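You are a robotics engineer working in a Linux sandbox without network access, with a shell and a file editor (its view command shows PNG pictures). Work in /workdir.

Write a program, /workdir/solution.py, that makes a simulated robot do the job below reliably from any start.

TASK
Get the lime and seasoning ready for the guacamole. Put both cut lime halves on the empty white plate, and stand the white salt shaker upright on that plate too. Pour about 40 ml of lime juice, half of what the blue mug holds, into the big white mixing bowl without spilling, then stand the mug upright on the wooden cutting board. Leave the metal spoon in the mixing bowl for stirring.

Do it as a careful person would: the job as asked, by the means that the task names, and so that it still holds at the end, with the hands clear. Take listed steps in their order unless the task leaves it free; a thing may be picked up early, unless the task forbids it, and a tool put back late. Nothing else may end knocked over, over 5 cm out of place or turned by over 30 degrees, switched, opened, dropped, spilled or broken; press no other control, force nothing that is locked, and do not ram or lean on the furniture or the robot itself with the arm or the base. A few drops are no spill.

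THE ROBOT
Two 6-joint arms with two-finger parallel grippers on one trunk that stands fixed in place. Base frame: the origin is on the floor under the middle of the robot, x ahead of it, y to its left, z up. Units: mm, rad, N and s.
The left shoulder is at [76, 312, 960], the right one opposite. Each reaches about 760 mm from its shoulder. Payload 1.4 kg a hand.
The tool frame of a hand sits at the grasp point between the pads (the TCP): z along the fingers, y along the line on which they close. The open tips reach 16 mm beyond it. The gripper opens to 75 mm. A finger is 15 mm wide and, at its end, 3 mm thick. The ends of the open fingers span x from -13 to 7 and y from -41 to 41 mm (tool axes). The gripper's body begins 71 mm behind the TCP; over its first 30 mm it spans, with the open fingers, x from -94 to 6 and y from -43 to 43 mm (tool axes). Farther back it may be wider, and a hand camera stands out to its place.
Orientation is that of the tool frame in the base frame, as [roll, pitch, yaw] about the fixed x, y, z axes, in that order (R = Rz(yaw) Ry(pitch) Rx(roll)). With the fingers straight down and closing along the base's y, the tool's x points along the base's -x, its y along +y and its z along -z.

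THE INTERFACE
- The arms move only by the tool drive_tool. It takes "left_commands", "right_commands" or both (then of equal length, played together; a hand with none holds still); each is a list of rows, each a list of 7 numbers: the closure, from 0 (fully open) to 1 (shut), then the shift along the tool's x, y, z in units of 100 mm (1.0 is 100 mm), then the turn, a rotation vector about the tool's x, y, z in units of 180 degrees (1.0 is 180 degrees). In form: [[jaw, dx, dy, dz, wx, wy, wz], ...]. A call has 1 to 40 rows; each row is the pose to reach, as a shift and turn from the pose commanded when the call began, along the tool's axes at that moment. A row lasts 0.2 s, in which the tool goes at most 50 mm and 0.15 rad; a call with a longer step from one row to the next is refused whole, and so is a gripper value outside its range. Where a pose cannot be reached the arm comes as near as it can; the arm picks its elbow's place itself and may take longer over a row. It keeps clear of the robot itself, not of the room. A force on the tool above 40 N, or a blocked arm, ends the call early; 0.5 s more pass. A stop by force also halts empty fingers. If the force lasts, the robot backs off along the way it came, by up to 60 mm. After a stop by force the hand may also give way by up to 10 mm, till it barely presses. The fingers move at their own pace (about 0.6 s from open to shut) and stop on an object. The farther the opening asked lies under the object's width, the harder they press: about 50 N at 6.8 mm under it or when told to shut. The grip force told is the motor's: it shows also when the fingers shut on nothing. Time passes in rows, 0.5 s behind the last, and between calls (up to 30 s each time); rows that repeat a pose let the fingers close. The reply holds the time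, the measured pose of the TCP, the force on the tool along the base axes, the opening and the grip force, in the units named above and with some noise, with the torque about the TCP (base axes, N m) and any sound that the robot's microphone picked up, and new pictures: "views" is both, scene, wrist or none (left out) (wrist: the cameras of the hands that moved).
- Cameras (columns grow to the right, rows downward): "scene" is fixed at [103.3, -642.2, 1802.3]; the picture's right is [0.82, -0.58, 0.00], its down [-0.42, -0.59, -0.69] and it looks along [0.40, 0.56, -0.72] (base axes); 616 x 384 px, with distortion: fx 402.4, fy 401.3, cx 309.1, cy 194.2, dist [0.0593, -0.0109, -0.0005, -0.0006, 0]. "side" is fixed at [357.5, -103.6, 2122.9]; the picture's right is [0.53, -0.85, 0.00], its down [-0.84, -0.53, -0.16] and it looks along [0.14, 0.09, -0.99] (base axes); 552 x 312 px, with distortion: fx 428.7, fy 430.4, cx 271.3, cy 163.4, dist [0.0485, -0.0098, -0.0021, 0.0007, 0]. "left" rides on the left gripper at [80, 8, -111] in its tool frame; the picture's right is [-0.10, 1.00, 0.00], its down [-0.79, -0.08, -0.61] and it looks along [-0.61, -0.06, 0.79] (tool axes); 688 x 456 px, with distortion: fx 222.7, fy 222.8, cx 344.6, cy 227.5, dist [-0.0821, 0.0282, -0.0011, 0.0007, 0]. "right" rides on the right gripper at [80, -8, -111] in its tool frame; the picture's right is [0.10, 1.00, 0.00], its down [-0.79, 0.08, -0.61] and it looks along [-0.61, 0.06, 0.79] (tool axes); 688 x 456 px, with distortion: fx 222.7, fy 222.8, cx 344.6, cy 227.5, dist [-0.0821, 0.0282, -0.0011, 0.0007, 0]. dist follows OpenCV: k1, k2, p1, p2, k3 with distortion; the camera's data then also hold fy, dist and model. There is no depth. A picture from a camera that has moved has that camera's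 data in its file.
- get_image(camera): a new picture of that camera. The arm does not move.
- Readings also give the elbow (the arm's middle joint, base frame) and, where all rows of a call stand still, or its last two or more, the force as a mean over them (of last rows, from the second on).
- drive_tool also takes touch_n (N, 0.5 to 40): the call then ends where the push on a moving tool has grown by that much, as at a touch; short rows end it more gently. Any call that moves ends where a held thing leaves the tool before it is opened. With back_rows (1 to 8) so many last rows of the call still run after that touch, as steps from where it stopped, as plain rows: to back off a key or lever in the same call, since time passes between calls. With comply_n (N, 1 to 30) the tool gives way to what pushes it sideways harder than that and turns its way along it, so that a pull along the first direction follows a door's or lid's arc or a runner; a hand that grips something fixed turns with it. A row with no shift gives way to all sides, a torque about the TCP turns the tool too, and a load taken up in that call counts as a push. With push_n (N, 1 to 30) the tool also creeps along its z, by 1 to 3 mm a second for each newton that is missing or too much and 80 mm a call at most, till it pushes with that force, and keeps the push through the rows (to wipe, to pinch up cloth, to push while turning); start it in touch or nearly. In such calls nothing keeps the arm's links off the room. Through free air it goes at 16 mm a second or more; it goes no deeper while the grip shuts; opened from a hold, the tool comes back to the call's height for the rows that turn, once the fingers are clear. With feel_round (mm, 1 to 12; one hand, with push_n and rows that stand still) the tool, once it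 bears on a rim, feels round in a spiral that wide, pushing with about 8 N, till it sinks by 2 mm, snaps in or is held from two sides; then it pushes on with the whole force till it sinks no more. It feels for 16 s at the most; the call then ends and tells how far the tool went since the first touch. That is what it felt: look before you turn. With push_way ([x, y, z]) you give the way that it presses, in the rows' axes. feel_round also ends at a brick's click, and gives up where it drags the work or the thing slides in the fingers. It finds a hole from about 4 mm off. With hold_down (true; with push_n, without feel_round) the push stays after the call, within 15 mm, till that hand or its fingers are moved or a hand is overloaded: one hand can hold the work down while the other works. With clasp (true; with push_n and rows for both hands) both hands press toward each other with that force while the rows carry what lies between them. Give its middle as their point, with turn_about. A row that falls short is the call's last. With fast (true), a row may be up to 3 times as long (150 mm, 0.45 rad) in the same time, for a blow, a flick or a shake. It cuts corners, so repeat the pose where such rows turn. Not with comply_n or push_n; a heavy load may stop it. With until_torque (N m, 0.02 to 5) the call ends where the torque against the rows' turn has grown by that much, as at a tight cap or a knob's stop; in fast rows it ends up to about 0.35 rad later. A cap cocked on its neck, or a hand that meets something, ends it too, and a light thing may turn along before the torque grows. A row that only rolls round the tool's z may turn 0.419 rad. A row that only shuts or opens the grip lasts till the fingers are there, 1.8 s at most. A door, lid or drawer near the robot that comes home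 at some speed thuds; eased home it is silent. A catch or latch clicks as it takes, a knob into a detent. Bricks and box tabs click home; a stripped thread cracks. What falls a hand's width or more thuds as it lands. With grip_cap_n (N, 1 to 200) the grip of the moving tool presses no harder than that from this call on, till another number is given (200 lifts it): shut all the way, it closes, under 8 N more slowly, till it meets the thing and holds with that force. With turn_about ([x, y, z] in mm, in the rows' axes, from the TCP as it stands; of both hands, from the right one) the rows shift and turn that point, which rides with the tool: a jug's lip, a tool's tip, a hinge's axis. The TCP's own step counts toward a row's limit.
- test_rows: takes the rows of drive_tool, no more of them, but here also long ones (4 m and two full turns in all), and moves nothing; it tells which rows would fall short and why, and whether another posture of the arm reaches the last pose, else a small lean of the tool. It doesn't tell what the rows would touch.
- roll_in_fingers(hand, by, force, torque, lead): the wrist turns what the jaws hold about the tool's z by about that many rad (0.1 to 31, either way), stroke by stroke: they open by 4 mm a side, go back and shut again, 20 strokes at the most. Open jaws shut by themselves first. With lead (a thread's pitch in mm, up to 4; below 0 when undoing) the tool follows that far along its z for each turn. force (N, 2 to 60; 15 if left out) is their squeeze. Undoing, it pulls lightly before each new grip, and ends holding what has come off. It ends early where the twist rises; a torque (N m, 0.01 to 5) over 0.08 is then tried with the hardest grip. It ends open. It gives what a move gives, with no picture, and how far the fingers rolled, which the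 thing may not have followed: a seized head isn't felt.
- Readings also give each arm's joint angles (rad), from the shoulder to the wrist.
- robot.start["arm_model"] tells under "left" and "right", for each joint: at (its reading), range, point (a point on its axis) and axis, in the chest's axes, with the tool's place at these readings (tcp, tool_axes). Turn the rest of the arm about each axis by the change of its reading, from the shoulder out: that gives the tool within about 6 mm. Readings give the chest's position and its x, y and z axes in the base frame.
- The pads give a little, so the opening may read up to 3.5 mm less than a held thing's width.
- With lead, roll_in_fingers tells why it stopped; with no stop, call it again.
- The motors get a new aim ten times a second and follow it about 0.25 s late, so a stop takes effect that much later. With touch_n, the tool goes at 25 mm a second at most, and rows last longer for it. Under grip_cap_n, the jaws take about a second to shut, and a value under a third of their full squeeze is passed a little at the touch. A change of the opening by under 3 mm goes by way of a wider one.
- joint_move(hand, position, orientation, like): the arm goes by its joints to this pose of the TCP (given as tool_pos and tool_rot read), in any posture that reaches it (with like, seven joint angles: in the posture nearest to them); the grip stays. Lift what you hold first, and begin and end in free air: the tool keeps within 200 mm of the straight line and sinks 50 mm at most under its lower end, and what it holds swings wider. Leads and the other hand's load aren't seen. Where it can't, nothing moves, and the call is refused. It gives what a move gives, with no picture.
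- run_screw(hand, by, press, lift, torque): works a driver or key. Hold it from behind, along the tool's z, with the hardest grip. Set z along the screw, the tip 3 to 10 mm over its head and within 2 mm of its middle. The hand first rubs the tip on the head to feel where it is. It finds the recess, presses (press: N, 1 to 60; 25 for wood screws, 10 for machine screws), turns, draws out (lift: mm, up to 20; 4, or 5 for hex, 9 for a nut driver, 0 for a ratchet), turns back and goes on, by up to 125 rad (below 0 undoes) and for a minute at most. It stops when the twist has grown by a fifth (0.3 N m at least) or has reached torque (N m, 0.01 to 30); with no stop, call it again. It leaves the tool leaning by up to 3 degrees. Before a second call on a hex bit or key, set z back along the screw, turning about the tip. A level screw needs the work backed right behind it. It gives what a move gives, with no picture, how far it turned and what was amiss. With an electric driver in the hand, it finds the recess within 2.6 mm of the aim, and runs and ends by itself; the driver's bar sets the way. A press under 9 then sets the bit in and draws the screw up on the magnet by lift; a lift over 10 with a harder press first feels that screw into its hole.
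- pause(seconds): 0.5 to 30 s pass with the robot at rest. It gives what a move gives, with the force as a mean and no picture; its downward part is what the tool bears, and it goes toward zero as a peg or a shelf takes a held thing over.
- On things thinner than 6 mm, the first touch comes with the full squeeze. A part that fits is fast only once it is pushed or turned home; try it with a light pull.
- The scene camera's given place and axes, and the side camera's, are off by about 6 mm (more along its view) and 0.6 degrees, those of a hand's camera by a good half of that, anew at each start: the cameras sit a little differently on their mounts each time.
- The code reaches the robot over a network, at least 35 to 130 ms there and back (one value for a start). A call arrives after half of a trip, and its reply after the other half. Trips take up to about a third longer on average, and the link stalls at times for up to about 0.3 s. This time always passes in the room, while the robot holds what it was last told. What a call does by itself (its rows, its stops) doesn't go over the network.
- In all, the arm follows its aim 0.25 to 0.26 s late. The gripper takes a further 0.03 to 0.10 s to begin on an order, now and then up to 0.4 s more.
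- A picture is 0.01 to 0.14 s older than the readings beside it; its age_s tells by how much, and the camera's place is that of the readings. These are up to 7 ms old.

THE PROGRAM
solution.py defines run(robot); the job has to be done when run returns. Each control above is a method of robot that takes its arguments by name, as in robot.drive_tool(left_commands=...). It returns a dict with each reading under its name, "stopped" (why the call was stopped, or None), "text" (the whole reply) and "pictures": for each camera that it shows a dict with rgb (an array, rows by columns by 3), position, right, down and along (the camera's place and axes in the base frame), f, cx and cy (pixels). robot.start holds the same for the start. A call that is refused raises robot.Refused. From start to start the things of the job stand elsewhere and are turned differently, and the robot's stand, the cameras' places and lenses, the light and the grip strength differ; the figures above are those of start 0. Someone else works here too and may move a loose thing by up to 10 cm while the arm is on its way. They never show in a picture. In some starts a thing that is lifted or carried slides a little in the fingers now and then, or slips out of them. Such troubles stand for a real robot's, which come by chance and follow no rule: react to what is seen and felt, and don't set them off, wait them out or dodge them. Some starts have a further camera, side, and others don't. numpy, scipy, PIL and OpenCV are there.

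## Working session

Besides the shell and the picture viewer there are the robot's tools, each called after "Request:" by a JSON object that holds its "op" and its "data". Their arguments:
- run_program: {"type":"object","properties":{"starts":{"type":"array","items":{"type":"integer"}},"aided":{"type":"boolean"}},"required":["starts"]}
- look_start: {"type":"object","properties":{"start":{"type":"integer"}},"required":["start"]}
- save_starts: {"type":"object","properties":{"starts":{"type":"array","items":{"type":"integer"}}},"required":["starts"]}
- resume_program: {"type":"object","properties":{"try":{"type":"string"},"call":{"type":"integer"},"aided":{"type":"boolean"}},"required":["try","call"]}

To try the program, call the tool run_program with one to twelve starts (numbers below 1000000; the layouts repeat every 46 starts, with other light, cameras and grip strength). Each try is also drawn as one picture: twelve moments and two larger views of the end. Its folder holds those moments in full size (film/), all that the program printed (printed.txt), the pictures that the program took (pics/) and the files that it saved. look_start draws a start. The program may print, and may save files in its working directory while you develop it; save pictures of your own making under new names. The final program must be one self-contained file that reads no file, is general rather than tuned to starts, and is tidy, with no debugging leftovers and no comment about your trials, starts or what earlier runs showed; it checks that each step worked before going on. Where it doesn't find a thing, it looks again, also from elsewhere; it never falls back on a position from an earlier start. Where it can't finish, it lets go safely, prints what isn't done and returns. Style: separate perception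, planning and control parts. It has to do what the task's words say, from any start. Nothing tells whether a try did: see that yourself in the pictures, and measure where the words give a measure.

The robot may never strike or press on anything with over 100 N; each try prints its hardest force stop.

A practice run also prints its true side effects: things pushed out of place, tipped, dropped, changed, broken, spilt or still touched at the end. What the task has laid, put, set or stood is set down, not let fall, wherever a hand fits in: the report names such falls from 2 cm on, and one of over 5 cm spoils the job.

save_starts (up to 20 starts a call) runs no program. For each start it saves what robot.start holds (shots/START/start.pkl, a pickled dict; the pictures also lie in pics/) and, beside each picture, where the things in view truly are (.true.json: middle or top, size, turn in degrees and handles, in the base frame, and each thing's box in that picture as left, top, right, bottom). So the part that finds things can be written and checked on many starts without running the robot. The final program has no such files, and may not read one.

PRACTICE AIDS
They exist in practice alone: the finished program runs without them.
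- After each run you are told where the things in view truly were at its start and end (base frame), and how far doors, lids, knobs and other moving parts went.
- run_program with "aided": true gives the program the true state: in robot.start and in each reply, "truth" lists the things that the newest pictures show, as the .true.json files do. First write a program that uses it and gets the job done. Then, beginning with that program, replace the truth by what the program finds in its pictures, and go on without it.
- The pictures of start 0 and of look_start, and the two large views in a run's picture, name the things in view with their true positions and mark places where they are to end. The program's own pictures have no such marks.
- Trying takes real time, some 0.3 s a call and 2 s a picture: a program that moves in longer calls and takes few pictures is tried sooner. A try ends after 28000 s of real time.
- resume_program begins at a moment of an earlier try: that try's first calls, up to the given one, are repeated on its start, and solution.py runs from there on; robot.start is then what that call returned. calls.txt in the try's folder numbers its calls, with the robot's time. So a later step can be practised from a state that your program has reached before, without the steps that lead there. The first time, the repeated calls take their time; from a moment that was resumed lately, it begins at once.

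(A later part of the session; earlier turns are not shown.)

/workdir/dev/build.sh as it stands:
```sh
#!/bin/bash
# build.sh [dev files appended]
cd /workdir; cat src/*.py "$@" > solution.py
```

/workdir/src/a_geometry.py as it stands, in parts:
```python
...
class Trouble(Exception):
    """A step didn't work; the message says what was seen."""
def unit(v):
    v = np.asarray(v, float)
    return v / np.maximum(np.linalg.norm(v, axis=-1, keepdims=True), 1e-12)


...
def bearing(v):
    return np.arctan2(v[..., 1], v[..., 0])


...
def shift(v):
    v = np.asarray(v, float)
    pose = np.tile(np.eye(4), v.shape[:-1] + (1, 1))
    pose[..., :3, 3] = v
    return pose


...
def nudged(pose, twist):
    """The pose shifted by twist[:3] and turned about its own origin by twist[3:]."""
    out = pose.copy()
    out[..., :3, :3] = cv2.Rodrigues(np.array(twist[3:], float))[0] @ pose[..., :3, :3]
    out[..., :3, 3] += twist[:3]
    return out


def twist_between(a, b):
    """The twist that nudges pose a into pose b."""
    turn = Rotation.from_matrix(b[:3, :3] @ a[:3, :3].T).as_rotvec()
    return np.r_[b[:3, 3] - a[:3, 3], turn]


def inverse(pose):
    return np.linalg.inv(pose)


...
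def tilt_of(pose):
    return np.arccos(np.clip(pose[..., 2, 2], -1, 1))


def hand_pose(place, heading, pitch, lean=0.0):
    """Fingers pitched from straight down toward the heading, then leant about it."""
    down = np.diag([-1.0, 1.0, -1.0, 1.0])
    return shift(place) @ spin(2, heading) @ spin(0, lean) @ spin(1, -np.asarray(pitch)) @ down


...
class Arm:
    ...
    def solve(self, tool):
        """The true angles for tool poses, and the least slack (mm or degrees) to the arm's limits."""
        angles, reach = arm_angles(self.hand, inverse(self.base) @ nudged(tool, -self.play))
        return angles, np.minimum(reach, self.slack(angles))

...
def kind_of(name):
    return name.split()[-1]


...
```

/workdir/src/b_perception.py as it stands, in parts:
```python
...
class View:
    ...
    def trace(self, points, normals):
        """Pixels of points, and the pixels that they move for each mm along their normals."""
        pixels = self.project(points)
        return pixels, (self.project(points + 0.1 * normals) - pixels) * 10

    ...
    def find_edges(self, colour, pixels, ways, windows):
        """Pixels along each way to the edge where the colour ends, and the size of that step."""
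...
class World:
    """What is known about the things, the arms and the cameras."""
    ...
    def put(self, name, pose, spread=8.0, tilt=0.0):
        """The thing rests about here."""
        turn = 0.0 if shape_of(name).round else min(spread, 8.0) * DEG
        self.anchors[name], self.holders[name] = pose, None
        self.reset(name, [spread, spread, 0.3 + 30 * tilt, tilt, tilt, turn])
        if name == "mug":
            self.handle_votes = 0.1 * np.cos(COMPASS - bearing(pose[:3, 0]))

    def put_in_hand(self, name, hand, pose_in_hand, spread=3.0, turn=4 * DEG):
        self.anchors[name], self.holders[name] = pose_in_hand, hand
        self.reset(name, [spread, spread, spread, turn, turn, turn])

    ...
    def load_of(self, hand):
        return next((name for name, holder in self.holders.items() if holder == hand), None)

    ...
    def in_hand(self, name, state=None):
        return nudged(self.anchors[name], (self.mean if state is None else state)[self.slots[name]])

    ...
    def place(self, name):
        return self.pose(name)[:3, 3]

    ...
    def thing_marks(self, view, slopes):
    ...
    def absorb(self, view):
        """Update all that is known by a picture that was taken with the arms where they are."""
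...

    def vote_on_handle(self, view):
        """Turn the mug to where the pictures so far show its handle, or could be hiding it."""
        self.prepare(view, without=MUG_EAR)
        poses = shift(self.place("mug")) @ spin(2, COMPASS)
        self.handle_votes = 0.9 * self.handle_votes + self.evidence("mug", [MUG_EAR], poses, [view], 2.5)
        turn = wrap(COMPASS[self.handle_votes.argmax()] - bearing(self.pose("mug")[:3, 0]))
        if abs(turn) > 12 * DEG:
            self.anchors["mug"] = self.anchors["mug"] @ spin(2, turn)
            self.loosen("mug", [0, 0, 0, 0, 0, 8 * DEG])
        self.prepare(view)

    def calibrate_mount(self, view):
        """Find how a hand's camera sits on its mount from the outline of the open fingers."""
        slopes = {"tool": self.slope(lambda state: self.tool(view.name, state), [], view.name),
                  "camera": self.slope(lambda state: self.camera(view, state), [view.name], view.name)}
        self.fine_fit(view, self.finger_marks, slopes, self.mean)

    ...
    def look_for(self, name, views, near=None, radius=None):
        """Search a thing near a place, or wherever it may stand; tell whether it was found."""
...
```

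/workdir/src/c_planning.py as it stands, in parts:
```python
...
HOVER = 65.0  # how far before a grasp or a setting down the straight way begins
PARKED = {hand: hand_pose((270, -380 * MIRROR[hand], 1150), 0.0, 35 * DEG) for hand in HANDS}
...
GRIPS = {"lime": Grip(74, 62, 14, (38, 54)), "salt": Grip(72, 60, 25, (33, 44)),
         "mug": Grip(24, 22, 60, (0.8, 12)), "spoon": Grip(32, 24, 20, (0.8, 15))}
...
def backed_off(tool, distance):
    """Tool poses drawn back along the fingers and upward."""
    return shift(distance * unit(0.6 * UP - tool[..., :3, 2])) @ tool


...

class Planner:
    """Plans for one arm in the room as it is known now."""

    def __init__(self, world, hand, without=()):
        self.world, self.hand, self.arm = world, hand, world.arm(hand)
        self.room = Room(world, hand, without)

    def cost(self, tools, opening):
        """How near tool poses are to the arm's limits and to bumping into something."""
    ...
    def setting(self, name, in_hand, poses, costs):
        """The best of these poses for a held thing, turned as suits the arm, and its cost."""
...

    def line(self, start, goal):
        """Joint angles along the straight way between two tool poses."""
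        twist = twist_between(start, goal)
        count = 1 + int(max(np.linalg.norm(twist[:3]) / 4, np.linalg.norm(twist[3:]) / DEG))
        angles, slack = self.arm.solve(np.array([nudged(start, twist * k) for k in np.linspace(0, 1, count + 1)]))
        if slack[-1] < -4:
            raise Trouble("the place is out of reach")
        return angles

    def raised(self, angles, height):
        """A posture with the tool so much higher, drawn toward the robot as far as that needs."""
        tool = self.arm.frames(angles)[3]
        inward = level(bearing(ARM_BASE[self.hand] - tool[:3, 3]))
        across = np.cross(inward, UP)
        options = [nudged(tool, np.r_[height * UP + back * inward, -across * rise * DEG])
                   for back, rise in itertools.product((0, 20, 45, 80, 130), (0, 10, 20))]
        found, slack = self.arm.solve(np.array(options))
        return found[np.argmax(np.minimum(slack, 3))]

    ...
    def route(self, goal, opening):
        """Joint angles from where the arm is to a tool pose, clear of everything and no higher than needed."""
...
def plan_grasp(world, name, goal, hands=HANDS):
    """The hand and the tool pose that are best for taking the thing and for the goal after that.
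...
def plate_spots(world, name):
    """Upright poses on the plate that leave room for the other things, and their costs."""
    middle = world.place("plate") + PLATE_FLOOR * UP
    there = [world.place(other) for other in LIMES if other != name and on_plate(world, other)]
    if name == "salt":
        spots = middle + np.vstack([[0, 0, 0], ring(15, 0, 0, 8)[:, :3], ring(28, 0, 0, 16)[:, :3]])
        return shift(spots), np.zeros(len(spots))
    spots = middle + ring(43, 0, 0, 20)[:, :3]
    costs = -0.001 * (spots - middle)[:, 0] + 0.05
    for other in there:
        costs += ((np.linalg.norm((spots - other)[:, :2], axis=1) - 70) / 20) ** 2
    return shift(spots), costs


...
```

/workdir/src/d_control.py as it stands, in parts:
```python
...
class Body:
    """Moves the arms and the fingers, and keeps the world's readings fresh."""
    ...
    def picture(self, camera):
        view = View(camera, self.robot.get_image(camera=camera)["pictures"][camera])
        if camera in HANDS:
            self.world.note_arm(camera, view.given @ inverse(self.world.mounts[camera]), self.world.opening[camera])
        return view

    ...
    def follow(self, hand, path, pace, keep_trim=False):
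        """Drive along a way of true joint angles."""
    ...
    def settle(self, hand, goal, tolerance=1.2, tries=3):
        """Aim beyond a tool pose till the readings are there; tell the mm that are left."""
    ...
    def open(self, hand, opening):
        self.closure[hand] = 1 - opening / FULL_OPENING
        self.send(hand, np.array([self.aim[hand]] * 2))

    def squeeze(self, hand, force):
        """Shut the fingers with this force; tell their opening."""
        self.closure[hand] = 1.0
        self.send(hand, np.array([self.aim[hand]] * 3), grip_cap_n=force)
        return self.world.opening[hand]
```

```bash
cd /workdir; cat > src/e_job.py <<'E'


# ======================================================================================
# THE JOB: each step is done, checked, and tried anew where the check fails
# ======================================================================================


class Job:
    def __init__(self, robot):
        self.world = World()
        self.body = Body(robot, self.world)

    # ---- seeing

    def look(self, *cameras):
        """Take pictures and follow up things that have moved; tell how surely each thing is seen."""
        world = self.world
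        views = [self.body.picture(camera) for camera in cameras]
        sureness = world.absorb_all(views)
        doubted = [name for name, sure in sureness.items() if sure < -0.05 and not world.holders[name]]
        if doubted:
            views += [self.body.picture(camera) for camera in self.body.cameras if camera not in cameras]
            for name in doubted:
                world.look_for(name, views, world.place(name), 130)
            sureness = world.absorb_all(views)
        self.views = views
        return sureness

    def survey(self):
        views = [self.body.picture(camera) for camera in (*self.body.cameras, *HANDS)]
        for view in views[-2:]:
            self.world.calibrate_mount(view)
        self.views = views
        return self.world.survey(views)

    # ---- moving

    def rise(self):
        """Bring the hands up from wherever they hang, and park them."""
        for hand in HANDS:
            arm, tool = self.world.arm(hand), self.world.tool(hand)
            stops = [PARKED[hand]]
            if tool[2, 3] < BOARD_TOP + 60:
                options = hand_pose([tool[0, 3] - 10, tool[1, 3], BOARD_TOP + 60], 0.0, np.arange(10, 60, 5) * DEG)
                stops.insert(0, options[np.argmax(np.minimum(arm.solve(options)[1], 5))])
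            for stop in stops:
                self.body.follow(hand, straight_way(arm, self.world.tool(hand), stop), 35)

    def travel(self, hand, tool, without=()):
        path = Planner(self.world, hand, without).route(tool, self.world.opening[hand])
        self.body.follow(hand, path, 24 if self.world.load_of(hand) else 36)

    def slide(self, hand, tool, pace=12, tries=3):
        """Go straight to a tool pose; tell the mm that are left."""
        self.body.follow(hand, straight_way(self.world.arm(hand), self.world.tool(hand), tool), pace, keep_trim=True)
        return self.body.settle(hand, tool, tries=tries)

    def park(self, hand):
        if np.linalg.norm(self.world.tool(hand)[:3, 3] - PARKED[hand][:3, 3]) > 40:
            self.travel(hand, PARKED[hand])

    # ---- taking and setting down

    def approach(self, name, hand, tool):
        """Bring the open fingers round a thing, looking twice on the way."""
        world, planned = self.world, self.world.pose(name)
        for other in HANDS:
            if other != hand:
                self.park(other)
        self.body.open(hand, GRIPS[kind_of(name)].opening)
        self.travel(hand, backed_off(tool, HOVER))
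        for distance in (25, 0):
            sure = self.look(hand).get(name, 0)
            moved = world.pose(name) @ inverse(planned)
            aim = shift(world.place(name) - planned[:3, 3]) @ tool if name == "mug" else moved @ tool
            if sure < 0.05 or np.linalg.norm(aim[:3, 3] - tool[:3, 3]) > 12:
                raise Trouble(f"the {name} isn't where it was")
            self.slide(hand, backed_off(aim, distance))
        return aim

    def take(self, name, hand, tool):
        world, grip = self.world, GRIPS[kind_of(name)]
        self.approach(name, hand, tool)
        width = self.body.squeeze(hand, grip.force)
        if not grip.widths[0] < width < grip.widths[1]:
            raise Trouble(f"the fingers shut to {width:.0f} mm on the {name}")
        tool = world.tool(hand)
        world.put_in_hand(name, hand, inverse(tool) @ world.pose(name))
        self.slide(hand, shift(14 * UP) @ backed_off(tool, 5), 8, tries=0)
        self.slide(hand, backed_off(tool, HOVER), 20, tries=0)
        self.look(hand)

    def set_down(self, name, spots):
        world = self.world
        hand = world.holders[name]
        pose, cost = Planner(world, hand).setting(name, world.in_hand(name), *spots())
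        if not np.isfinite(cost):
            raise Trouble(f"there is no place for the {name} in reach")
        self.travel(hand, backed_off(pose @ inverse(world.in_hand(name)), HOVER))
        self.look(hand)
        pose, cost = Planner(world, hand).setting(name, world.in_hand(name), *spots())
        self.slide(hand, backed_off(pose @ inverse(world.in_hand(name)), 18))
        self.look(hand)
        self.slide(hand, pose @ inverse(world.in_hand(name)), 6, tries=2)
        self.let_go(hand, pose)

    def let_go(self, hand, pose):
        name = self.world.load_of(hand)
        self.body.open(hand, GRIPS[kind_of(name)].release)
        self.world.put(name, pose, 4.0)
        self.slide(hand, backed_off(self.world.tool(hand), HOVER), 14, tries=0)
        return self.look(hand)
E
python3 - <<'E'
s=open('/workdir/src/c_planning.py').read()
a=s.index('    def line(self');b=s.index('    def raised(')
s=s[:a]+s[b:]
s=s.replace('''class Planner:''','''def straight_way(arm, start, goal):
    """Joint angles along the straight way between two tool poses."""
    twist = twist_between(start, goal)
    count = 1 + int(max(np.linalg.norm(twist[:3]) / 4, np.linalg.norm(twist[3:]) / DEG))
    return arm.solve(np.array([nudged(start, twist * k) for k in np.linspace(0, 1, count + 1)]))[0]


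class Planner:''')
s=s.replace("- 70) / 20) ** 2","- 76) / 20) ** 2")
open('/workdir/src/c_planning.py','w').write(s)
s=open('/workdir/src/b_perception.py').read()
s=s.replace('''    def vote_on_handle(''','''    def absorb_all(self, views):
        """Absorb pictures; tell for each thing how surely they show it (above 0) or its absence."""
        sureness = dict.fromkeys(self.anchors, 0.0)
        for view in views:
            for name, (share, fit) in self.absorb(view).items():
                sureness[name] += share * (fit - 0.4)
        return sureness

    def vote_on_handle(''')
open('/workdir/src/b_perception.py','w').write(s)
E
cat > dev/hook.py <<'E'


# ---------------------------------------------------------------- dev hook
import pickle, time, traceback, copy
np.set_printoptions(precision=1, suppress=True, linewidth=200)
LOG = open('log.txt', 'w')
def log(*a): print(*a, file=LOG, flush=True)
def _wrap(cls, name, before=None, after=None):
    old = getattr(cls, name)
    def new(self, *a, **k):
        if before: before(self, *a, **k)
        r = old(self, *a, **k)
        if after: after(self, r, *a, **k)
        return r
    setattr(cls, name, new)
COUNT = dict(calls=0, pics=0)
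def _draw(w, v, k=1):
    im = np.ascontiguousarray(np.uint8(np.clip(v.rgb[..., ::-1], 0, 255)))
    z = np.zeros((6, len(w.mean)))
    for m in w.thing_marks(v, {n: z for n in list(w.anchors) + ['camera']}):
        px, st = v.trace(m.points, m.normals); sc = np.linalg.norm(st, axis=1)
        miss, step = v.find_edges(m.colour, px, unit(st), np.clip(2 * sc, 3, 7))
        for a, o, s, c in zip(px, miss, step, sc):
            im[int(a[1] + .5), int(a[0] + .5)] = (255, 0, 255) if s < .1 else (0, 255, 0) if abs(o) < max(1.5, 1.8 * c) else (0, 0, 255)
    return im
def _pic(self, v, camera):
    COUNT['pics'] += 1; COUNT['calls'] += 1; v.n = COUNT['calls']
def _abs_before(w, v):
    v.before = {h: w.tool(h) for h in HANDS}
    pickle.dump((w.__dict__, v.name, v.raw), open(f'w{v.n:03d}.pkl', 'wb')) if not getattr(v, 'saved', 0) else 0
    v.saved = 1
def _abs(w, fits, v):
    d = twist_between(v.before[v.name], w.tool(v.name)) if v.name in HANDS else np.zeros(6)
    log(f"  see {v.n} {v.name} dtool {d[:3]} {d[3:] / DEG}", ' '.join(f"{n[:3]}:{a:.2f}/{b:.2f}" for n, (a, b) in fits.items()))
    for n, h in w.holders.items():
        if h: log(f"    held {n} foot {w.place(n)} tilt {tilt_of(w.pose(n)) / DEG:.1f} moved {w.mean[w.slots[n]][:3]} {w.mean[w.slots[n]][3:] / DEG}")
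    cv2.imwrite(f'v{v.n:03d}.jpg', _draw(w, v), [1, 93])
def _view(v, r, name, picture): v.raw = picture
def _note(b, r, reply):
    if 'truth' in reply and reply['truth']: COUNT['truth'] = reply['truth']
def _send(b, r, h, poses, **k):
    R = b.reply; t = b.world.tool(h)
    log(f"    call {COUNT['calls']} t={R['t']} {h[0]} rows {len(poses)} at {t[:3, 3]} p{np.arccos(-t[2, 2]) / DEG:.0f} lead {(b.aim[h] - b.world.read[h])[:3, 3]} F {R[h + '_force']} w {R[h + '_width']} g {R[h + '_gripper_force']}", k or '')
class _Robot:
    def __init__(s, r): s.r = r; s.start = r.start; s.Refused = r.Refused
    def get_image(s, **k): return s.r.get_image(**k)
    def __getattr__(s, n):
        def f(**k):
            r = getattr(s.r, n)(**k); COUNT['calls'] += 1
            extra = [l for l in r['text'].split('\n') if l.strip() and not l.startswith(('t:', 'left_', 'right_', 'chest', 'Done', 'truth'))]
            if r['stopped'] or extra: log('    !!', r['stopped'], ' | '.join(extra)[:400])
            return r
        return f
_wrap(View, '__init__', None, _view); _wrap(Body, 'picture', None, _pic); _wrap(World, 'absorb', _abs_before, _abs); _wrap(Body, 'note', None, _note); _wrap(Body, 'send', None, _send)
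_wrap(Body, 'settle', None, lambda b, r, h, g, **k: log(f"   settled {twist_between(b.world.tool(h), g)[:3]}"))
_wrap(World, 'search', None, lambda w, r, n, *a, **k: log(f"  search {n} {r[0][:3, 3]} yaw {bearing(r[0][:3, 0]) / DEG:.0f} merit {r[1]:.2f}"))
for _n in ('take', 'set_down', 'let_go', 'park', 'survey', 'pour', 'recover', 'lay_spoon', 'hang_spoon'):
    if hasattr(Job, _n): _wrap(Job, _n, (lambda n: lambda j, *a, **k: log(n.upper(), *[x for x in a if isinstance(x, str)], f"cpu {time.process_time():.0f}"))(_n))
def dump(j):
    w = j.world
    for n in w.anchors: log('  world', n, w.place(n), f"yaw {bearing(w.pose(n)[:3, 0]) / DEG:.0f} tilt {tilt_of(w.pose(n)) / DEG:.0f}")
    for h in HANDS: log('  arm', h, w.mean[w.slots[h + ' arm']] / np.r_[[DEG] * 6, 1, 1, 1, [DEG] * 3], 'mount', w.mean[w.slots[h]][:3])
E
cat > dev/x1.py <<'E'


def run(robot):
    j = Job(_Robot(robot)); w = j.world
    try:
        j.rise(); log(j.survey()); dump(j)
        for n in sorted(LIMES, key=lambda n: w.place(n)[0]) + ['salt']:
            spots = lambda: plate_spots(w, n)
            c, h, t = plan_grasp(w, n, lambda pl, ih: pl.setting(n, ih, *spots())[1])
            log('plan', n, c, h)
            j.take(n, h, t); j.set_down(n, spots)
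        j.park(h); j.look('scene', h); dump(j)
    except Exception:
        log(traceback.format_exc()); print(traceback.format_exc())
E
dev/build.sh dev/hook.py dev/x1.py; python3 -c "import ast;ast.parse(open('solution.py').read())"
```

```text
(no output)
```

Request:
{"op": "run_program", "data": {"starts": [0], "aided": true}}

```text
start 0: the program ran to its end; ended at 140 s after 87 calls; force stops 0; side effects: none; picture: runs/006_start0/film.png
truly, at the start (base frame, mm): lime half middle [618.0, -184.0, 948.0], turned -180.0 degrees; side plate top [637.0, -434.0, 921.0], turned -87.0 degrees; lime half middle [554.0, -178.0, 948.0], turned -140.0 degrees; salt shaker middle [752.0, -193.0, 980.0], turned -82.0 degrees; mug middle [480.0, -12.0, 982.0], turned 75.0 degrees; mixing bowl middle [710.0, -10.0, 983.0], turned 180.0 degrees; cutting board top [624.0, -40.0, 935.0], turned 180.0 degrees; spoon middle [612.0, 166.0, 944.0], turned 176.0 degrees; red onion middle [430.0, 600.0, 948.0], turned 180.0 degrees; dishwasher start button middle [412.0, 10.0, 825.0], slid to -0.0 (shut 0.0, open 2.0); side plate middle [637.0, -434.0, 925.0], turned -87.0 degrees; cilantro bunch middle [429.0, 747.0, 953.0], turned 180.0 degrees; dishwasher power button middle [412.0, 70.0, 825.0], slid to -0.0 (shut 0.0, open 2.0); dishwasher door middle [443.0, -178.0, 524.0], turned to -0.0 degrees (shut 0.0, open 88.0); cutlery drawer middle [517.0, 565.0, 752.0], slid to 0.0 (shut 0.0, open 360.0); cutting board middle [624.0, -40.0, 925.0], turned -179.0 degrees
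truly, at the end (base frame, mm): lime half middle [661.0, -468.0, 935.0], turned 146.0 degrees; side plate top [637.0, -434.0, 921.0], turned -87.0 degrees; lime half middle [585.0, -457.0, 935.0], turned 177.0 degrees; salt shaker middle [647.0, -408.0, 967.0], turned -95.0 degrees; mug middle [480.0, -12.0, 982.0], turned 75.0 degrees; mixing bowl middle [710.0, -10.0, 983.0], turned 180.0 degrees; cutting board top [624.0, -40.0, 935.0], turned -180.0 degrees; spoon middle [612.0, 166.0, 944.0], turned 176.0 degrees; red onion middle [430.0, 600.0, 948.0], turned 180.0 degrees; side plate middle [637.0, -434.0, 925.0], turned -87.0 degrees
truly, parts that move: dishwasher start button slides from 0 (shut) to 2 (open) mm: -0 at the start, -0 to -0 on the way, -0 at the end; dishwasher power button slides from 0 (shut) to 2 (open) mm: -0 at the start, -0 to -0 on the way, -0 at the end; dishwasher door turns from 0 (shut) to 88 (open) degrees: -0 at the start, -0 to -0 on the way, -0 at the end; cutlery drawer slides from 0 (shut) to 360 (open) mm: 0 at the start, 0 to 0 on the way, 0 at the end
```

```bash
cd /workdir/runs/006_start0; cut -c1-210 log.txt | head -120; head -8 calls.txt
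```

```text
    !! None left joints allow a turn about the tool's z of: [1.745, -2.793]
    call 1 t=2.2 l rows 8 at [ 268.8  380.1 1148.2] p35 lead [ 1.7 -1.2  4.1] F [-0.6, 0.2, -1.1] w 75.1 g 0.0 
    !! None right joints allow a turn about the tool's z of: [2.094, -2.094]
    call 2 t=4.0 r rows 6 at [ 293.6 -297.6  993.1] p10 lead [ 1.2 -0.3  3.7] F [0.7, -0.7, -2.4] w 74.8 g 0.1 
    !! None right joints allow a turn about the tool's z of: [2.793, -1.745]
    call 3 t=6.0 r rows 7 at [ 268.1 -380.9 1149.7] p35 lead [ 2.   0.8 -0.8] F [-1.6, 3.9, -5.4] w 74.8 g 0.1 
SURVEY cpu 1
  search board [608. -52. 915.] yaw 0 merit 0.62
  search bowl [700.5 -28.5 935. ] yaw 0 merit 0.96
  search mug [469.5 -39.5 935. ] yaw -100 merit 0.61
  see 4 scene dtool [0. 0. 0.] [0. 0. 0.] boa:0.68/0.93 bow:1.00/0.56 mug:0.69/0.93
  see 5 side dtool [0. 0. 0.] [0. 0. 0.] boa:0.86/0.85 bow:1.00/1.00 mug:0.85/0.68
  see 6 left dtool [-2.7 -6.7 -8.3] [-3.5  2.5  1.1] boa:0.67/1.00 bow:0.80/0.80 mug:0.70/0.96
  see 7 right dtool [-2.9 -3.4 -0.7] [ 0.1 -1.2 -0.2] boa:0.73/0.91 bow:0.74/0.96 mug:0.69/0.83
  search plate [ 630.8 -433.1  915. ] yaw 0 merit 3.62
  search first lime [ 545.8 -181.1  935. ] yaw 0 merit 2.88
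  search second lime [ 615.8 -186.1  935. ] yaw 0 merit 2.81
  search salt [ 745.8 -196.1  935. ] yaw 0 merit 2.87
  search spoon [545.8 168.9 935. ] yaw 174 merit 2.56
  see 4 scene dtool [0. 0. 0.] [0. 0. 0.] boa:0.66/0.98 bow:1.00/0.99 mug:0.71/1.00 pla:1.00/1.00 fir:1.00/0.63 sec:1.00/0.72 sal:1.00/1.00 spo:0.92/0.94
  see 5 side dtool [0. 0. 0.] [0. 0. 0.] boa:0.84/0.86 bow:1.00/1.00 mug:0.85/0.85 pla:1.00/1.00 fir:1.00/1.00 sec:1.00/1.00 sal:1.00/1.00 spo:1.00/0.93
  see 6 left dtool [-0.8 -0.3  0.5] [ 0.1 -0.   0.1] boa:0.67/1.00 bow:0.67/0.90 mug:0.70/0.98 pla:0.78/0.84 sal:0.57/1.00 spo:0.90/0.96
  see 7 right dtool [ 0.4 -0.1  1.1] [-0.1 -0.   0. ] boa:0.67/0.97 bow:0.74/0.93 mug:0.69/0.83 pla:1.00/1.00 fir:0.80/0.88 sec:0.78/1.00 sal:0.54/1.00 spo:0.35/0.09
[]
  world board [619.3 -42.2 914.9] yaw 1 tilt 0
  world bowl [705.3 -12.  935. ] yaw 0 tilt 0
  world mug [471.3 -30.3 935. ] yaw 76 tilt 0
  world plate [ 631.9 -435.6  915. ] yaw 0 tilt 0
  world first lime [ 550.  -179.8  935. ] yaw 0 tilt 0
  world second lime [ 613.7 -185.9  935. ] yaw 0 tilt 0
  world salt [ 747.1 -195.   935. ] yaw 0 tilt 0
  world spoon [545.  168.6 935. ] yaw 176 tilt 0
  arm left [-0.2  0.4  0.3  2.4 -1.   1.9  4.6  1.4 -1.4 -0.1  0.1  0.1] mount [ 0.9 -0.6 -3.5]
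  arm right [-0.1 -0.1  0.  -1.2 -0.5  0.2 -5.4 -1.7 -2.4  0.1 -0.1 -0. ] mount [-0.6 -1.3  6. ]
plan first lime 0.5549420357888459 right
TAKE first lime right cpu 15
PARK left cpu 15
    !! None right joints allow a turn about the tool's z of: [2.793, -1.745]
    call 8 t=21.6 r rows 2 at [ 266.3 -384.  1150.4] p36 lead [ 2.   0.9 -1.4] F [-0.4, 1.6, -2.1] w 74.8 g 0.0 
    !! None right joints allow a turn about the tool's z of: [2.094, -2.094]
    call 9 t=24.8 r rows 13 at [ 518.7 -188.3 1017.9] p46 lead [ 1.6  1.9 -6.8] F [0.3, -1.1, 1.8] w 74.8 g 0.1 
  see 10 right dtool [-1.  -1.4 -0. ] [-0.1  0.3  0.1] boa:0.22/0.82 bow:0.82/0.75 mug:0.46/1.00 pla:0.53/1.00 fir:0.80/1.00 sec:0.70/1.00 sal:0.65/0.91 spo:0.33/0.50
    !! None right joints allow a turn about the tool's z of: [2.094, -2.094]
    call 11 t=27.3 r rows 6 at [ 538.4 -182.9  983. ] p46 lead [ 0.1  0.9 -7.1] F [-0.4, -0.8, 1.7] w 74.8 g 0.0 
    !! None right joints allow a turn about the tool's z of: [2.094, -2.094]
    call 12 t=28.5 r rows 3 at [ 538.2 -182.8  979. ] p46 lead [-0.3  0.9 -7.3] F [0.5, -1.1, 0.9] w 74.8 g 0.0 
   settled [-0.3  0.  -0.2]
  see 13 right dtool [-0.1  0.2 -0.3] [-0.1 -0.  -0. ] boa:0.16/0.87 bow:0.70/0.81 mug:0.38/1.00 pla:0.43/0.77 fir:0.75/1.00 sec:0.62/1.00 sal:0.41/0.91 spo:0.43/0.76
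    !! None right joints allow a turn about the tool's z of: [2.094, -2.094]
    call 14 t=30.8 r rows 5 at [ 549.7 -179.4  955.3] p46 lead [-0.5  0.3 -5.5] F [-1.2, -0.9, 1.3] w 74.8 g 0.0 
    !! None right joints allow a turn about the tool's z of: [2.094, -2.094]
    call 15 t=32.0 r rows 3 at [ 550.  -179.5  954.5] p46 lead [-0.9 -0.  -3.1] F [0.3, -0.1, 2.1] w 74.8 g 0.1 
    !! None right joints allow a turn about the tool's z of: [2.094, -2.094]
    call 16 t=33.2 r rows 3 at [ 548.7 -180.4  953.7] p46 lead [0.1 0.5 0. ] F [-3.0, -0.5, -1.0] w 74.8 g 0.2 
    !! None right joints allow a turn about the tool's z of: [2.094, -2.094]
    call 17 t=34.4 r rows 3 at [ 549.1 -180.5  955.6] p46 lead [0.6 1.1 1.3] F [-3.2, -1.0, -1.7] w 74.8 g 0.1 
   settled [0.5 0.6 1.3]
    !! None right joints allow a turn about the tool's z of: [2.094, -2.094]
    call 18 t=37.4 r rows 3 at [ 549.9 -180.1  956.9] p46 lead [-0.2  0.7  0. ] F [-1.4, 0.0, 0.7] w 47.6 g 11.8 {'grip_cap_n': 14}
    !! None right joints allow a turn about the tool's z of: [2.094, -2.094]
    call 19 t=39.0 r rows 5 at [ 545.9 -180.6  964.7] p45 lead [ 1.7  0.5 10.6] F [1.8, -0.5, -2.1] w 47.6 g 11.8 
   settled [ 1.6 -0.  10.6]
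    !! None right joints allow a turn about the tool's z of: [2.094, -2.094]
    call 20 t=40.6 r rows 5 at [ 520.6 -187.4 1005.9] p45 lead [-1.3  0.3  7.9] F [2.9, 1.9, -0.9] w 47.6 g 11.8 
   settled [-1.4 -0.2  7.8]
  see 21 right dtool [-0.2  0.7 -0.7] [-0.   0.   0.1] boa:0.18/0.79 bow:0.64/0.77 mug:0.45/1.00 pla:0.51/1.00 fir:0.53/0.92 sec:0.57/1.00 sal:0.17/1.00 spo:0.35/0.32
    held first lime foot [ 520.9 -186.1  983.7] tilt 2.7 moved [-1.1 -0.3  0.1] [ 0.7  1.6 -0.7]
SET_DOWN first lime cpu 17
    !! None right joints allow a turn about the tool's z of: [2.094, -2.094]
    call 22 t=44.4 r rows 12 at [ 558.1 -414.2  998.4] p47 lead [ 1.8 -2.3 -1. ] F [-1.8, 1.3, 1.2] w 47.6 g 11.3 
  see 23 right dtool [ 0.6  0.4 -0.5] [0.2 0.  0.2] boa:0.33/0.90 bow:0.29/0.58 pla:0.89/1.00 fir:0.66/0.92 sec:0.54/1.00 sal:1.00/0.98
    held first lime foot [ 560.2 -413.4  976.1] tilt 0.9 moved [-1.1 -0.4  0.3] [ 0.3  1.1 -0.4]
    !! None right joints allow a turn about the tool's z of: [2.269, -1.92]
    call 24 t=47.3 r rows 7 at [ 576.1 -431.8  955.9] p46 lead [ 3.9 -3.9  0.6] F [-4.9, 2.0, -1.4] w 47.6 g 11.5 
    !! None right joints allow a turn about the tool's z of: [2.269, -1.92]
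    call 25 t=48.5 r rows 3 at [ 578.5 -435.9  958.1] p47 lead [ 4.2 -2.9  0.8] F [-4.4, 1.4, -1.7] w 47.6 g 11.1 
   settled [0.3 1.  0.2]
  see 26 right dtool [-0.5  0.5 -0.4] [ 0.   0.1 -0. ] boa:0.29/0.87 bow:0.40/0.35 pla:0.75/1.00 fir:0.67/0.98 sec:0.67/0.95 sal:1.00/0.79
    held first lime foot [ 579.5 -435.2  936. ] tilt 0.0 moved [-1.  -0.5  0.3] [ 0.2  0.9 -0.2]
    !! None right joints allow a turn about the tool's z of: [2.269, -1.92]
    call 27 t=50.9 r rows 6 at [ 586.1 -437.3  942.9] p47 lead [ 5.6 -1.7  0.4] F [-4.7, 1.8, -1.2] w 47.6 g 11.5 
    !! None right joints allow a turn about the tool's z of: [2.269, -1.92]
    call 28 t=52.1 r rows 3 at [ 587.9 -436.1  942.8] p47 lead [ 5.6 -0.5  0.4] F [-4.9, 1.7, -0.8] w 47.6 g 12.0 
   settled [-0.   1.1 -0.1]
LET_GO right cpu 19
    !! None right joints allow a turn about the tool's z of: [2.269, -1.92]
    call 29 t=54.1 r rows 2 at [ 587.4 -437.   942.6] p47 lead [6.1 0.4 0.6] F [0.1, 0.1, 0.3] w 62.5 g 0.0 
    !! None right joints allow a turn about the tool's z of: [2.269, -1.92]
    call 30 t=56.1 r rows 7 at [ 561.5 -436.5  989.2] p47 lead [-0.5 -1.3 10.7] F [1.0, -0.1, -1.8] w 62.5 g 0.1 
   settled [-6.3  0.6  9.8]
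  see 31 right dtool [ 1.2  1.2 -0.4] [0.  0.1 0. ] boa:0.39/0.94 bow:0.39/0.48 pla:1.00/0.99 fir:1.00/1.00 sec:0.97/0.97 sal:1.00/0.89
plan second lime 1.1870094959856934 right
TAKE second lime right cpu 20
PARK left cpu 20
    !! None right joints allow a turn about the tool's z of: [2.269, -1.92]
    call 32 t=58.1 r rows 2 at [ 562.7 -435.7  989.2] p47 lead [-0.5 -0.9 10.4] F [1.0, -0.6, -2.0] w 74.4 g 0.1 
    !! None right joints allow a turn about the tool's z of: [2.094, -2.094]
    call 33 t=60.5 r rows 9 at [ 581.6 -192.  1016. ] p46 lead [ 1.   1.  -5.3] F [-6.8, -1.7, -2.5] w 74.4 g 0.1 
  see 34 right dtool [ 0.3 -1.   0.3] [-0.1  0.1 -0.1] boa:0.21/0.90 bow:0.84/0.67 pla:0.38/1.00 sec:1.00/0.96 sal:1.00/0.82 spo:0.59/0.43
    !! None right joints allow a turn about the tool's z of: [2.094, -2.094]
    call 35 t=62.9 r rows 6 at [ 599.6 -188.5  982.3] p46 lead [ 1.8  1.8 -7. ] F [-0.1, -0.3, 1.7] w 74.4 g 0.0 
    !! None right joints allow a turn about the tool's z of: [2.094, -2.094]
    call 36 t=64.1 r rows 3 at [ 602.3 -187.3  976.7] p46 lead [ 1.5  1.8 -5.2] F [-1.1, -0.1, 0.4] w 74.4 g 0.1 
    !! None right joints allow a turn about the tool's z of: [2.094, -2.094]
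    call 37 t=65.3 r rows 3 at [ 602.3 -187.3  976.8] p46 lead [ 1.3  1.8 -3.4] F [-3.9, -1.1, -1.5] w 74.4 g 0.0 
    !! None right joints allow a turn about the tool's z of: [2.094, -2.094]
    call 38 t=66.5 r rows 3 at [ 602.2 -187.   976.9] p46 lead [ 1.3  1.6 -1.7] F [-4.4, -1.0, -1.6] w 74.4 g 0.1 
   settled [-0.1 -0.3  1.7]
  see 39 right dtool [ 0.1 -0.2 -0.5] [-0.  0. -0.] boa:0.19/0.90 bow:0.74/0.60 pla:0.29/1.00 sec:1.00/0.96 sal:0.87/0.83 spo:0.57/0.36
    !! None right joints allow a turn about the tool's z of: [2.094, -2.094]
    call 40 t=68.7 r rows 5 at [ 611.8 -185.   956.2] p46 lead [ 3.4  2.1 -2.9] F [0.4, 0.1, 0.4] w 74.4 g 0.0 
    !! None right joints allow a turn about the tool's z of: [2.094, -2.094]
    call 41 t=69.9 r rows 3 at [ 614.6 -184.7  957.1] p46 lead [ 2.8  1.9 -3.2] F [-3.3, -1.3, 1.4] w 74.4 g 0.1 
   settled [-0.6 -0.1 -0.3]
    !! None right joints allow a turn about the tool's z of: [2.094, -2.094]
    call 42 t=73.1 r rows 3 at [ 614.9 -184.7  956.9] p46 lead [ 2.5  1.9 -3. ] F [-4.0, -2.0, 0.1] w 48.1 g 9.5 {'grip_cap_n': 14}
    !! None right joints allow a turn about the tool's z of: [2.094, -2.094]
    call 43 t=74.7 r rows 5 at [ 614.3 -184.3  969.3] p46 lead [1.6 1.2 3.1] F [-4.0, -1.6, -1.8] w 48.1 g 8.8 
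   settled [-1.8 -0.9  6. ]
    !! None right joints allow a turn about the tool's z of: [2.094, -2.094]
1 2.2 s drive_tool
2 4.0 s drive_tool
3 6.0 s drive_tool
4 6.1 s get_image
5 6.2 s get_image
6 6.3 s get_image
7 6.4 s get_image
8 21.6 s drive_tool
```

View /workdir/runs/006_start0/film.png

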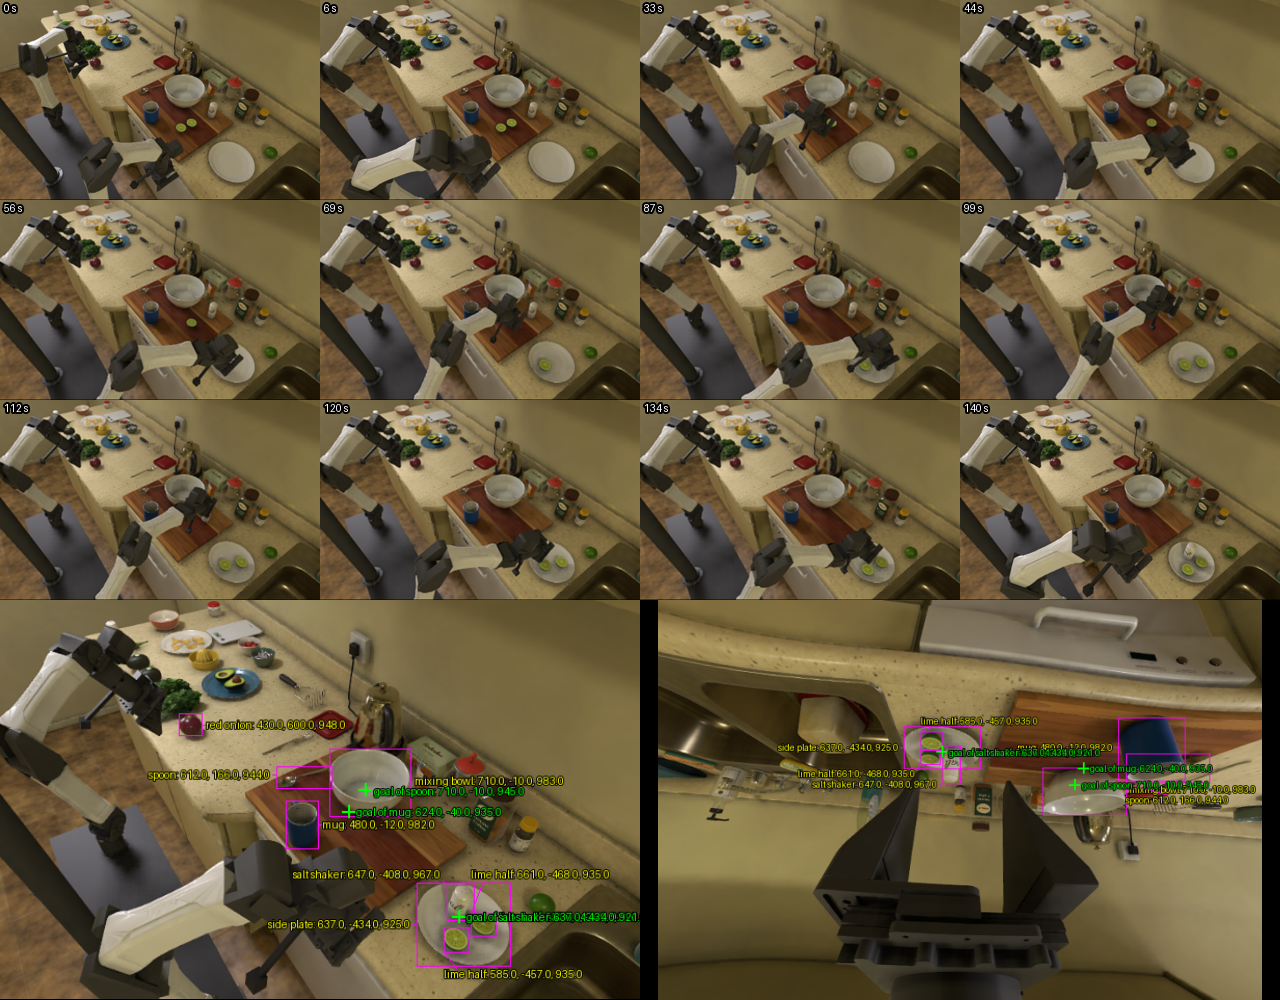

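```bash
cd /workdir; sed -i "s/'Done', 'truth'))/'Done', 'truth', 'left joints allow', 'right joints allow'))/" dev/hook.py; cd runs/006_start0; grep -v "joints allow" log.txt | sed -n '88,200p' | cut -c1-170 | grep -v "^   settled"
```

```text
    call 44 t=76.2 r rows 5 at [ 590.3 -189.7 1006.2] p46 lead [-2.6  0.6  5.1] F [4.7, 0.7, 1.0] w 48.1 g 8.8 
  see 45 right dtool [-0.2  0.2 -0.1] [-0.   0.  -0.1] boa:0.15/0.83 bow:0.72/0.61 pla:0.36/1.00 sec:0.67/0.88 sal:0.42/0.81 spo:0.57/0.40
    held second lime foot [ 590.  -189.8  984.1] tilt 1.1 moved [-0.8 -0.5 -0. ] [-0.1  0.6 -0.1]
SET_DOWN second lime cpu 21
    call 46 t=80.2 r rows 14 at [ 630.7 -449.   998.6] p46 lead [-0.5 -3.6 -2.6] F [-7.5, 1.6, -4.2] w 48.1 g 8.7 
  see 47 right dtool [-0.2 -0.6 -0.6] [ 0.2 -0.2  0.1] boa:0.14/0.93 pla:0.62/0.99 fir:1.00/1.00 sec:0.67/0.74
    held second lime foot [ 631.2 -449.4  976.2] tilt 0.7 moved [-0.7 -0.6  0. ] [-0.1  0.8 -0.1]
    call 48 t=83.2 r rows 7 at [ 645.9 -463.3  959.6] p46 lead [ 2.7 -3.  -4.7] F [-2.8, 2.2, -0.4] w 48.1 g 9.3 
    call 49 t=84.4 r rows 3 at [ 649.2 -465.1  957.6] p47 lead [ 3.2 -2.8 -3.8] F [-3.8, 2.1, -0.7] w 48.1 g 9.3 
  see 50 right dtool [ 0.4  0.4 -0.2] [-0.  0. -0.] boa:0.11/1.00 pla:0.48/1.00 fir:0.92/1.00 sec:0.51/0.68
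    held second lime foot [ 650.2 -465.1  935.4] tilt 0.2 moved [-0.9 -0.6  0.2] [-0.2  0.7 -0.2]
    call 51 t=86.7 r rows 5 at [ 657.5 -468.3  942.8] p47 lead [ 2.7 -3.  -4.7] F [-7.2, 2.8, -0.6] w 48.1 g 9.7 
LET_GO right cpu 23
    call 52 t=88.5 r rows 2 at [ 657.7 -466.9  943.2] p47 lead [ 2.5 -4.4 -5.1] F [0.9, -1.0, -0.3] w 62.0 g 0.1 
    call 53 t=90.5 r rows 7 at [ 633.4 -459.6  989. ] p47 lead [-2.4  1.9  6.4] F [6.6, -1.6, 1.5] w 62.0 g 0.1 
  see 54 right dtool [ 0.  -2.3 -0.5] [-0.1  0.  -0.1] boa:0.18/0.94 pla:0.53/1.00 fir:0.89/1.00 sec:0.79/1.00
plan salt 0.4093786588638626 right
TAKE salt right cpu 24
PARK left cpu 24
    call 55 t=94.0 r rows 2 at [ 633.4 -462.3  988.2] p47 lead [-2.4  2.3  6.7] F [-0.2, 0.7, -0.5] w 71.8 g 0.0 
    call 56 t=96.6 r rows 10 at [ 696.9 -201.  1052.2] p70 lead [-0.6  1.3 10.7] F [6.0, 0.3, 2.0] w 71.8 g 0.1 
  see 57 right dtool [-0.  -0.9  0.4] [-0.1  0.1  0. ] boa:0.14/0.91 bow:0.56/0.52 sal:1.00/1.00
    call 58 t=99.0 r rows 6 at [ 721.6 -197.8 1039. ] p71 lead [ 3.1  1.6 -4.4] F [-6.2, -1.2, -1.1] w 71.8 g 0.0 
    call 59 t=100.4 r rows 4 at [ 726.1 -197.8 1032.3] p72 lead [ 1.9  1.5 -6.5] F [-8.1, -2.0, -1.6] w 71.8 g 0.1 
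    call 60 t=101.6 r rows 3 at [ 726.  -197.4 1032.2] p71 lead [ 0.9  0.9 -8.5] F [-4.6, 0.5, 0.0] w 71.8 g 0.0 
    call 61 t=102.8 r rows 3 at [ 724.9 -197.3 1030.2] p71 lead [ 0.9  0.2 -8.4] F [-5.5, -0.5, -1.1] w 71.8 g 0.0 
  see 62 right dtool [-0.5  1.   0.7] [ 0.  -0.  -0.1] boa:0.15/0.77 bow:0.54/0.31 sal:1.00/0.79
    call 63 t=104.9 r rows 5 at [ 741.8 -193.6 1011.9] p71 lead [ 1.3 -1.  -8. ] F [-7.4, -0.5, -1.7] w 71.8 g 0.1 
    call 64 t=106.1 r rows 3 at [ 742.8 -194.2 1012.4] p71 lead [ 1.3 -2.2 -7.7] F [-7.4, -1.1, -1.3] w 71.8 g 0.1 
    call 65 t=108.9 r rows 3 at [ 744.2 -194.3 1012.6] p71 lead [-0.1 -2.1 -7.9] F [-2.6, 0.4, 0.1] w 39.5 g 25.1 {'grip_cap_n': 25}
    call 66 t=110.4 r rows 5 at [ 738.6 -194.8 1014.1] p69 lead [ 3.6 -1.   7.9] F [-8.3, -1.1, -3.9] w 39.5 g 25.3 
    call 67 t=112.0 r rows 5 at [ 698.  -201.5 1026.6] p67 lead [ 2.8 -0.8 24.1] F [7.2, 1.3, 0.1] w 39.5 g 24.7 
  see 68 right dtool [-0.1  0.5 -1.3] [0.  0.2 0.1] boa:0.14/0.79 bow:0.64/0.31 sal:0.81/0.96
    held salt foot [ 695.5 -202.6  946.5] tilt 5.6 moved [ 0.9 -1.   0.2] [-0.2  0.9 -1.1]
  search bowl [709.1  -8.5 935. ] yaw 0 merit 1.33
  see 68 right dtool [-0.   0.1 -0.1] [-0.  0.  0.] boa:0.14/0.79 bow:0.64/0.26 sal:0.80/0.96
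    held salt foot [ 695.4 -202.6  946.4] tilt 5.9 moved [ 0.9 -1.1  0.1] [-0.6  1.2 -1.3]
  see 69 scene dtool [0. 0. 0.] [0. 0. 0.] boa:0.71/0.98 bow:0.63/1.00 mug:0.42/1.00 pla:1.00/1.00 fir:1.00/0.65 sec:1.00/0.80 spo:0.92/0.94
    held salt foot [ 695.4 -202.5  946.4] tilt 5.9 moved [ 0.9 -1.1  0.2] [-0.6  1.2 -1.3]
  see 70 side dtool [0. 0. 0.] [0. 0. 0.] boa:0.66/0.90 bow:1.00/1.00 mug:0.85/0.78 pla:1.00/1.00 fir:1.00/1.00 sec:1.00/1.00 spo:1.00/0.93
    held salt foot [ 695.4 -202.4  946.4] tilt 5.9 moved [ 0.9 -1.1  0.2] [-0.6  1.2 -1.3]
SET_DOWN salt cpu 30
    call 71 t=120.0 r rows 14 at [ 589.9 -404.7 1031.8] p70 lead [ 2.7 -1.9 10.1] F [2.0, 0.2, 0.2] w 39.5 g 25.7 
  see 72 right dtool [-0.   0.7  1.8] [ 0.  -0.1  0.2] boa:0.29/0.85 bow:0.41/0.42 pla:0.31/0.95 fir:0.34/1.00 sec:0.65/0.77 sal:0.60/0.99
    held salt foot [ 591.9 -403.7  955. ] tilt 2.3 moved [ 0.9 -1.   0.4] [-0.6  1.2 -1.3]
    call 73 t=122.8 r rows 7 at [ 619.3 -408.2  998.4] p70 lead [ 6.8 -0.1 10.3] F [-7.4, 1.6, -1.9] w 39.5 g 25.6 
    call 74 t=124.1 r rows 4 at [ 625.9 -408.1 1009.8] p72 lead [ 6.3  0.9 12.5] F [-4.3, 0.8, -1.8] w 39.5 g 24.9 
    call 75 t=125.3 r rows 3 at [ 626.4 -407.5 1010.4] p72 lead [ 5.5  1.2 14.1] F [-4.0, 0.6, -1.9] w 39.5 g 25.1 
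    call 76 t=126.5 r rows 3 at [ 626.4 -407.1 1010.5] p72 lead [ 4.   1.2 14.2] F [-2.1, 0.3, -0.8] w 39.5 g 24.9 
  see 77 right dtool [-0.3 -0.9  0.4] [-0.1 -0.   0. ] boa:0.23/0.71 bow:0.32/0.45 pla:0.37/1.00 fir:0.46/0.07 sec:0.51/0.63 sal:0.49/1.00
    held salt foot [ 631.3 -408.3  932.3] tilt 0.3 moved [ 0.9 -1.   0.4] [-0.8  1.1 -1.4]
  search first lime [ 583.2 -457.1  921.3] yaw 0 merit 1.20
  see 77 right dtool [ 0.1 -0.3  0.1] [0. 0. 0.] boa:0.23/0.79 bow:0.32/0.45 pla:0.37/1.00 fir:0.39/1.00 sec:0.61/0.69 sal:0.49/1.00
    held salt foot [ 631.4 -408.6  932.3] tilt 0.3 moved [ 0.9 -1.1  0.5] [-1.   1.1 -1.5]
  see 78 scene dtool [0. 0. 0.] [0. 0. 0.] boa:0.57/1.00 bow:1.00/1.00 mug:0.71/1.00 pla:0.62/1.00 fir:0.80/0.69 sec:1.00/0.75 spo:0.92/0.94
    held salt foot [ 631.4 -408.6  932.3] tilt 0.3 moved [ 0.9 -1.   0.5] [-1.   1.1 -1.5]
  see 79 side dtool [0. 0. 0.] [0. 0. 0.] boa:0.87/0.85 bow:1.00/1.00 mug:0.85/0.88 pla:0.65/1.00 sec:0.41/1.00 spo:1.00/0.93
    held salt foot [ 631.4 -408.6  932.3] tilt 0.3 moved [ 0.9 -1.1  0.5] [-1.   1.1 -1.5]
    call 80 t=131.4 r rows 6 at [ 635.2 -407.2  998.8] p72 lead [ 8.4  0.8 13.5] F [-5.4, -0.1, -1.3] w 39.5 g 25.4 
    call 81 t=132.6 r rows 3 at [ 639.5 -407.7  999.7] p72 lead [ 7.6  0.6 13.3] F [-6.0, 0.8, -1.5] w 39.5 g 25.6 
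LET_GO right cpu 34
    call 82 t=134.4 r rows 2 at [ 638.4 -408.9  998.3] p72 lead [ 8.7  1.8 14.7] F [0.8, -0.2, -0.1] w 60.4 g 0.3 
    call 83 t=136.4 r rows 7 at [ 606.5 -405.5 1056.8] p72 lead [-6.7 -0.3  0.3] F [4.7, 0.1, 0.9] w 60.4 g 0.0 
  see 84 right dtool [-0.   1.   0.4] [ 0.1 -0.1  0.1] boa:0.23/0.91 bow:0.30/0.54 pla:0.22/0.98 sec:0.67/0.94 sal:0.53/1.00
PARK right cpu 34
    call 85 t=139.9 r rows 12 at [ 304.1 -393.  1164.1] p35 lead [-36.   13.6 -13.4] F [2.7, 0.6, 1.6] w 60.4 g 0.0 
  see 86 scene dtool [0. 0. 0.] [0. 0. 0.] boa:0.60/0.98 bow:1.00/0.97 mug:0.53/1.00 pla:0.95/1.00 fir:1.00/0.75 sec:1.00/0.80 spo:0.92/0.94
  see 87 right dtool [ 1.2 -0.2  0.2] [-0.1 -0.2 -0. ] boa:0.69/0.98 bow:1.00/0.92 mug:0.69/0.82 pla:0.84/0.98 fir:0.86/0.95 sec:0.79/1.00 sal:0.43/1.00 spo:0.28/0.22
  world board [620.3 -40.4 914.9] yaw 1 tilt 0
  world bowl [706.6 -10.3 934.9] yaw 0 tilt 0
  world mug [472.4 -29.  935. ] yaw 75 tilt 0
  world plate [ 633.  -434.3  915.3] yaw 0 tilt 0
  world first lime [ 580.8 -456.1  921.2] yaw 0 tilt 0
  world second lime [ 657.5 -467.1  921.2] yaw -34 tilt 0
  world salt [ 643.3 -409.   921.2] yaw -11 tilt 0
  world spoon [545.7 170.2 935. ] yaw 176 tilt 0
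  arm left [-0.2  0.5  0.3  2.3 -1.   1.9  5.   2.6 -1.2 -0.2  0.1  0.1] mount [ 0.9 -0.6 -3.5]
  arm right [-0.1 -0.   0.5 -1.3 -0.7  0.2 -4.3 -2.1 -0.5 -0.  -0.3 -0. ] mount [-0.3 -1.3  6.5]
```

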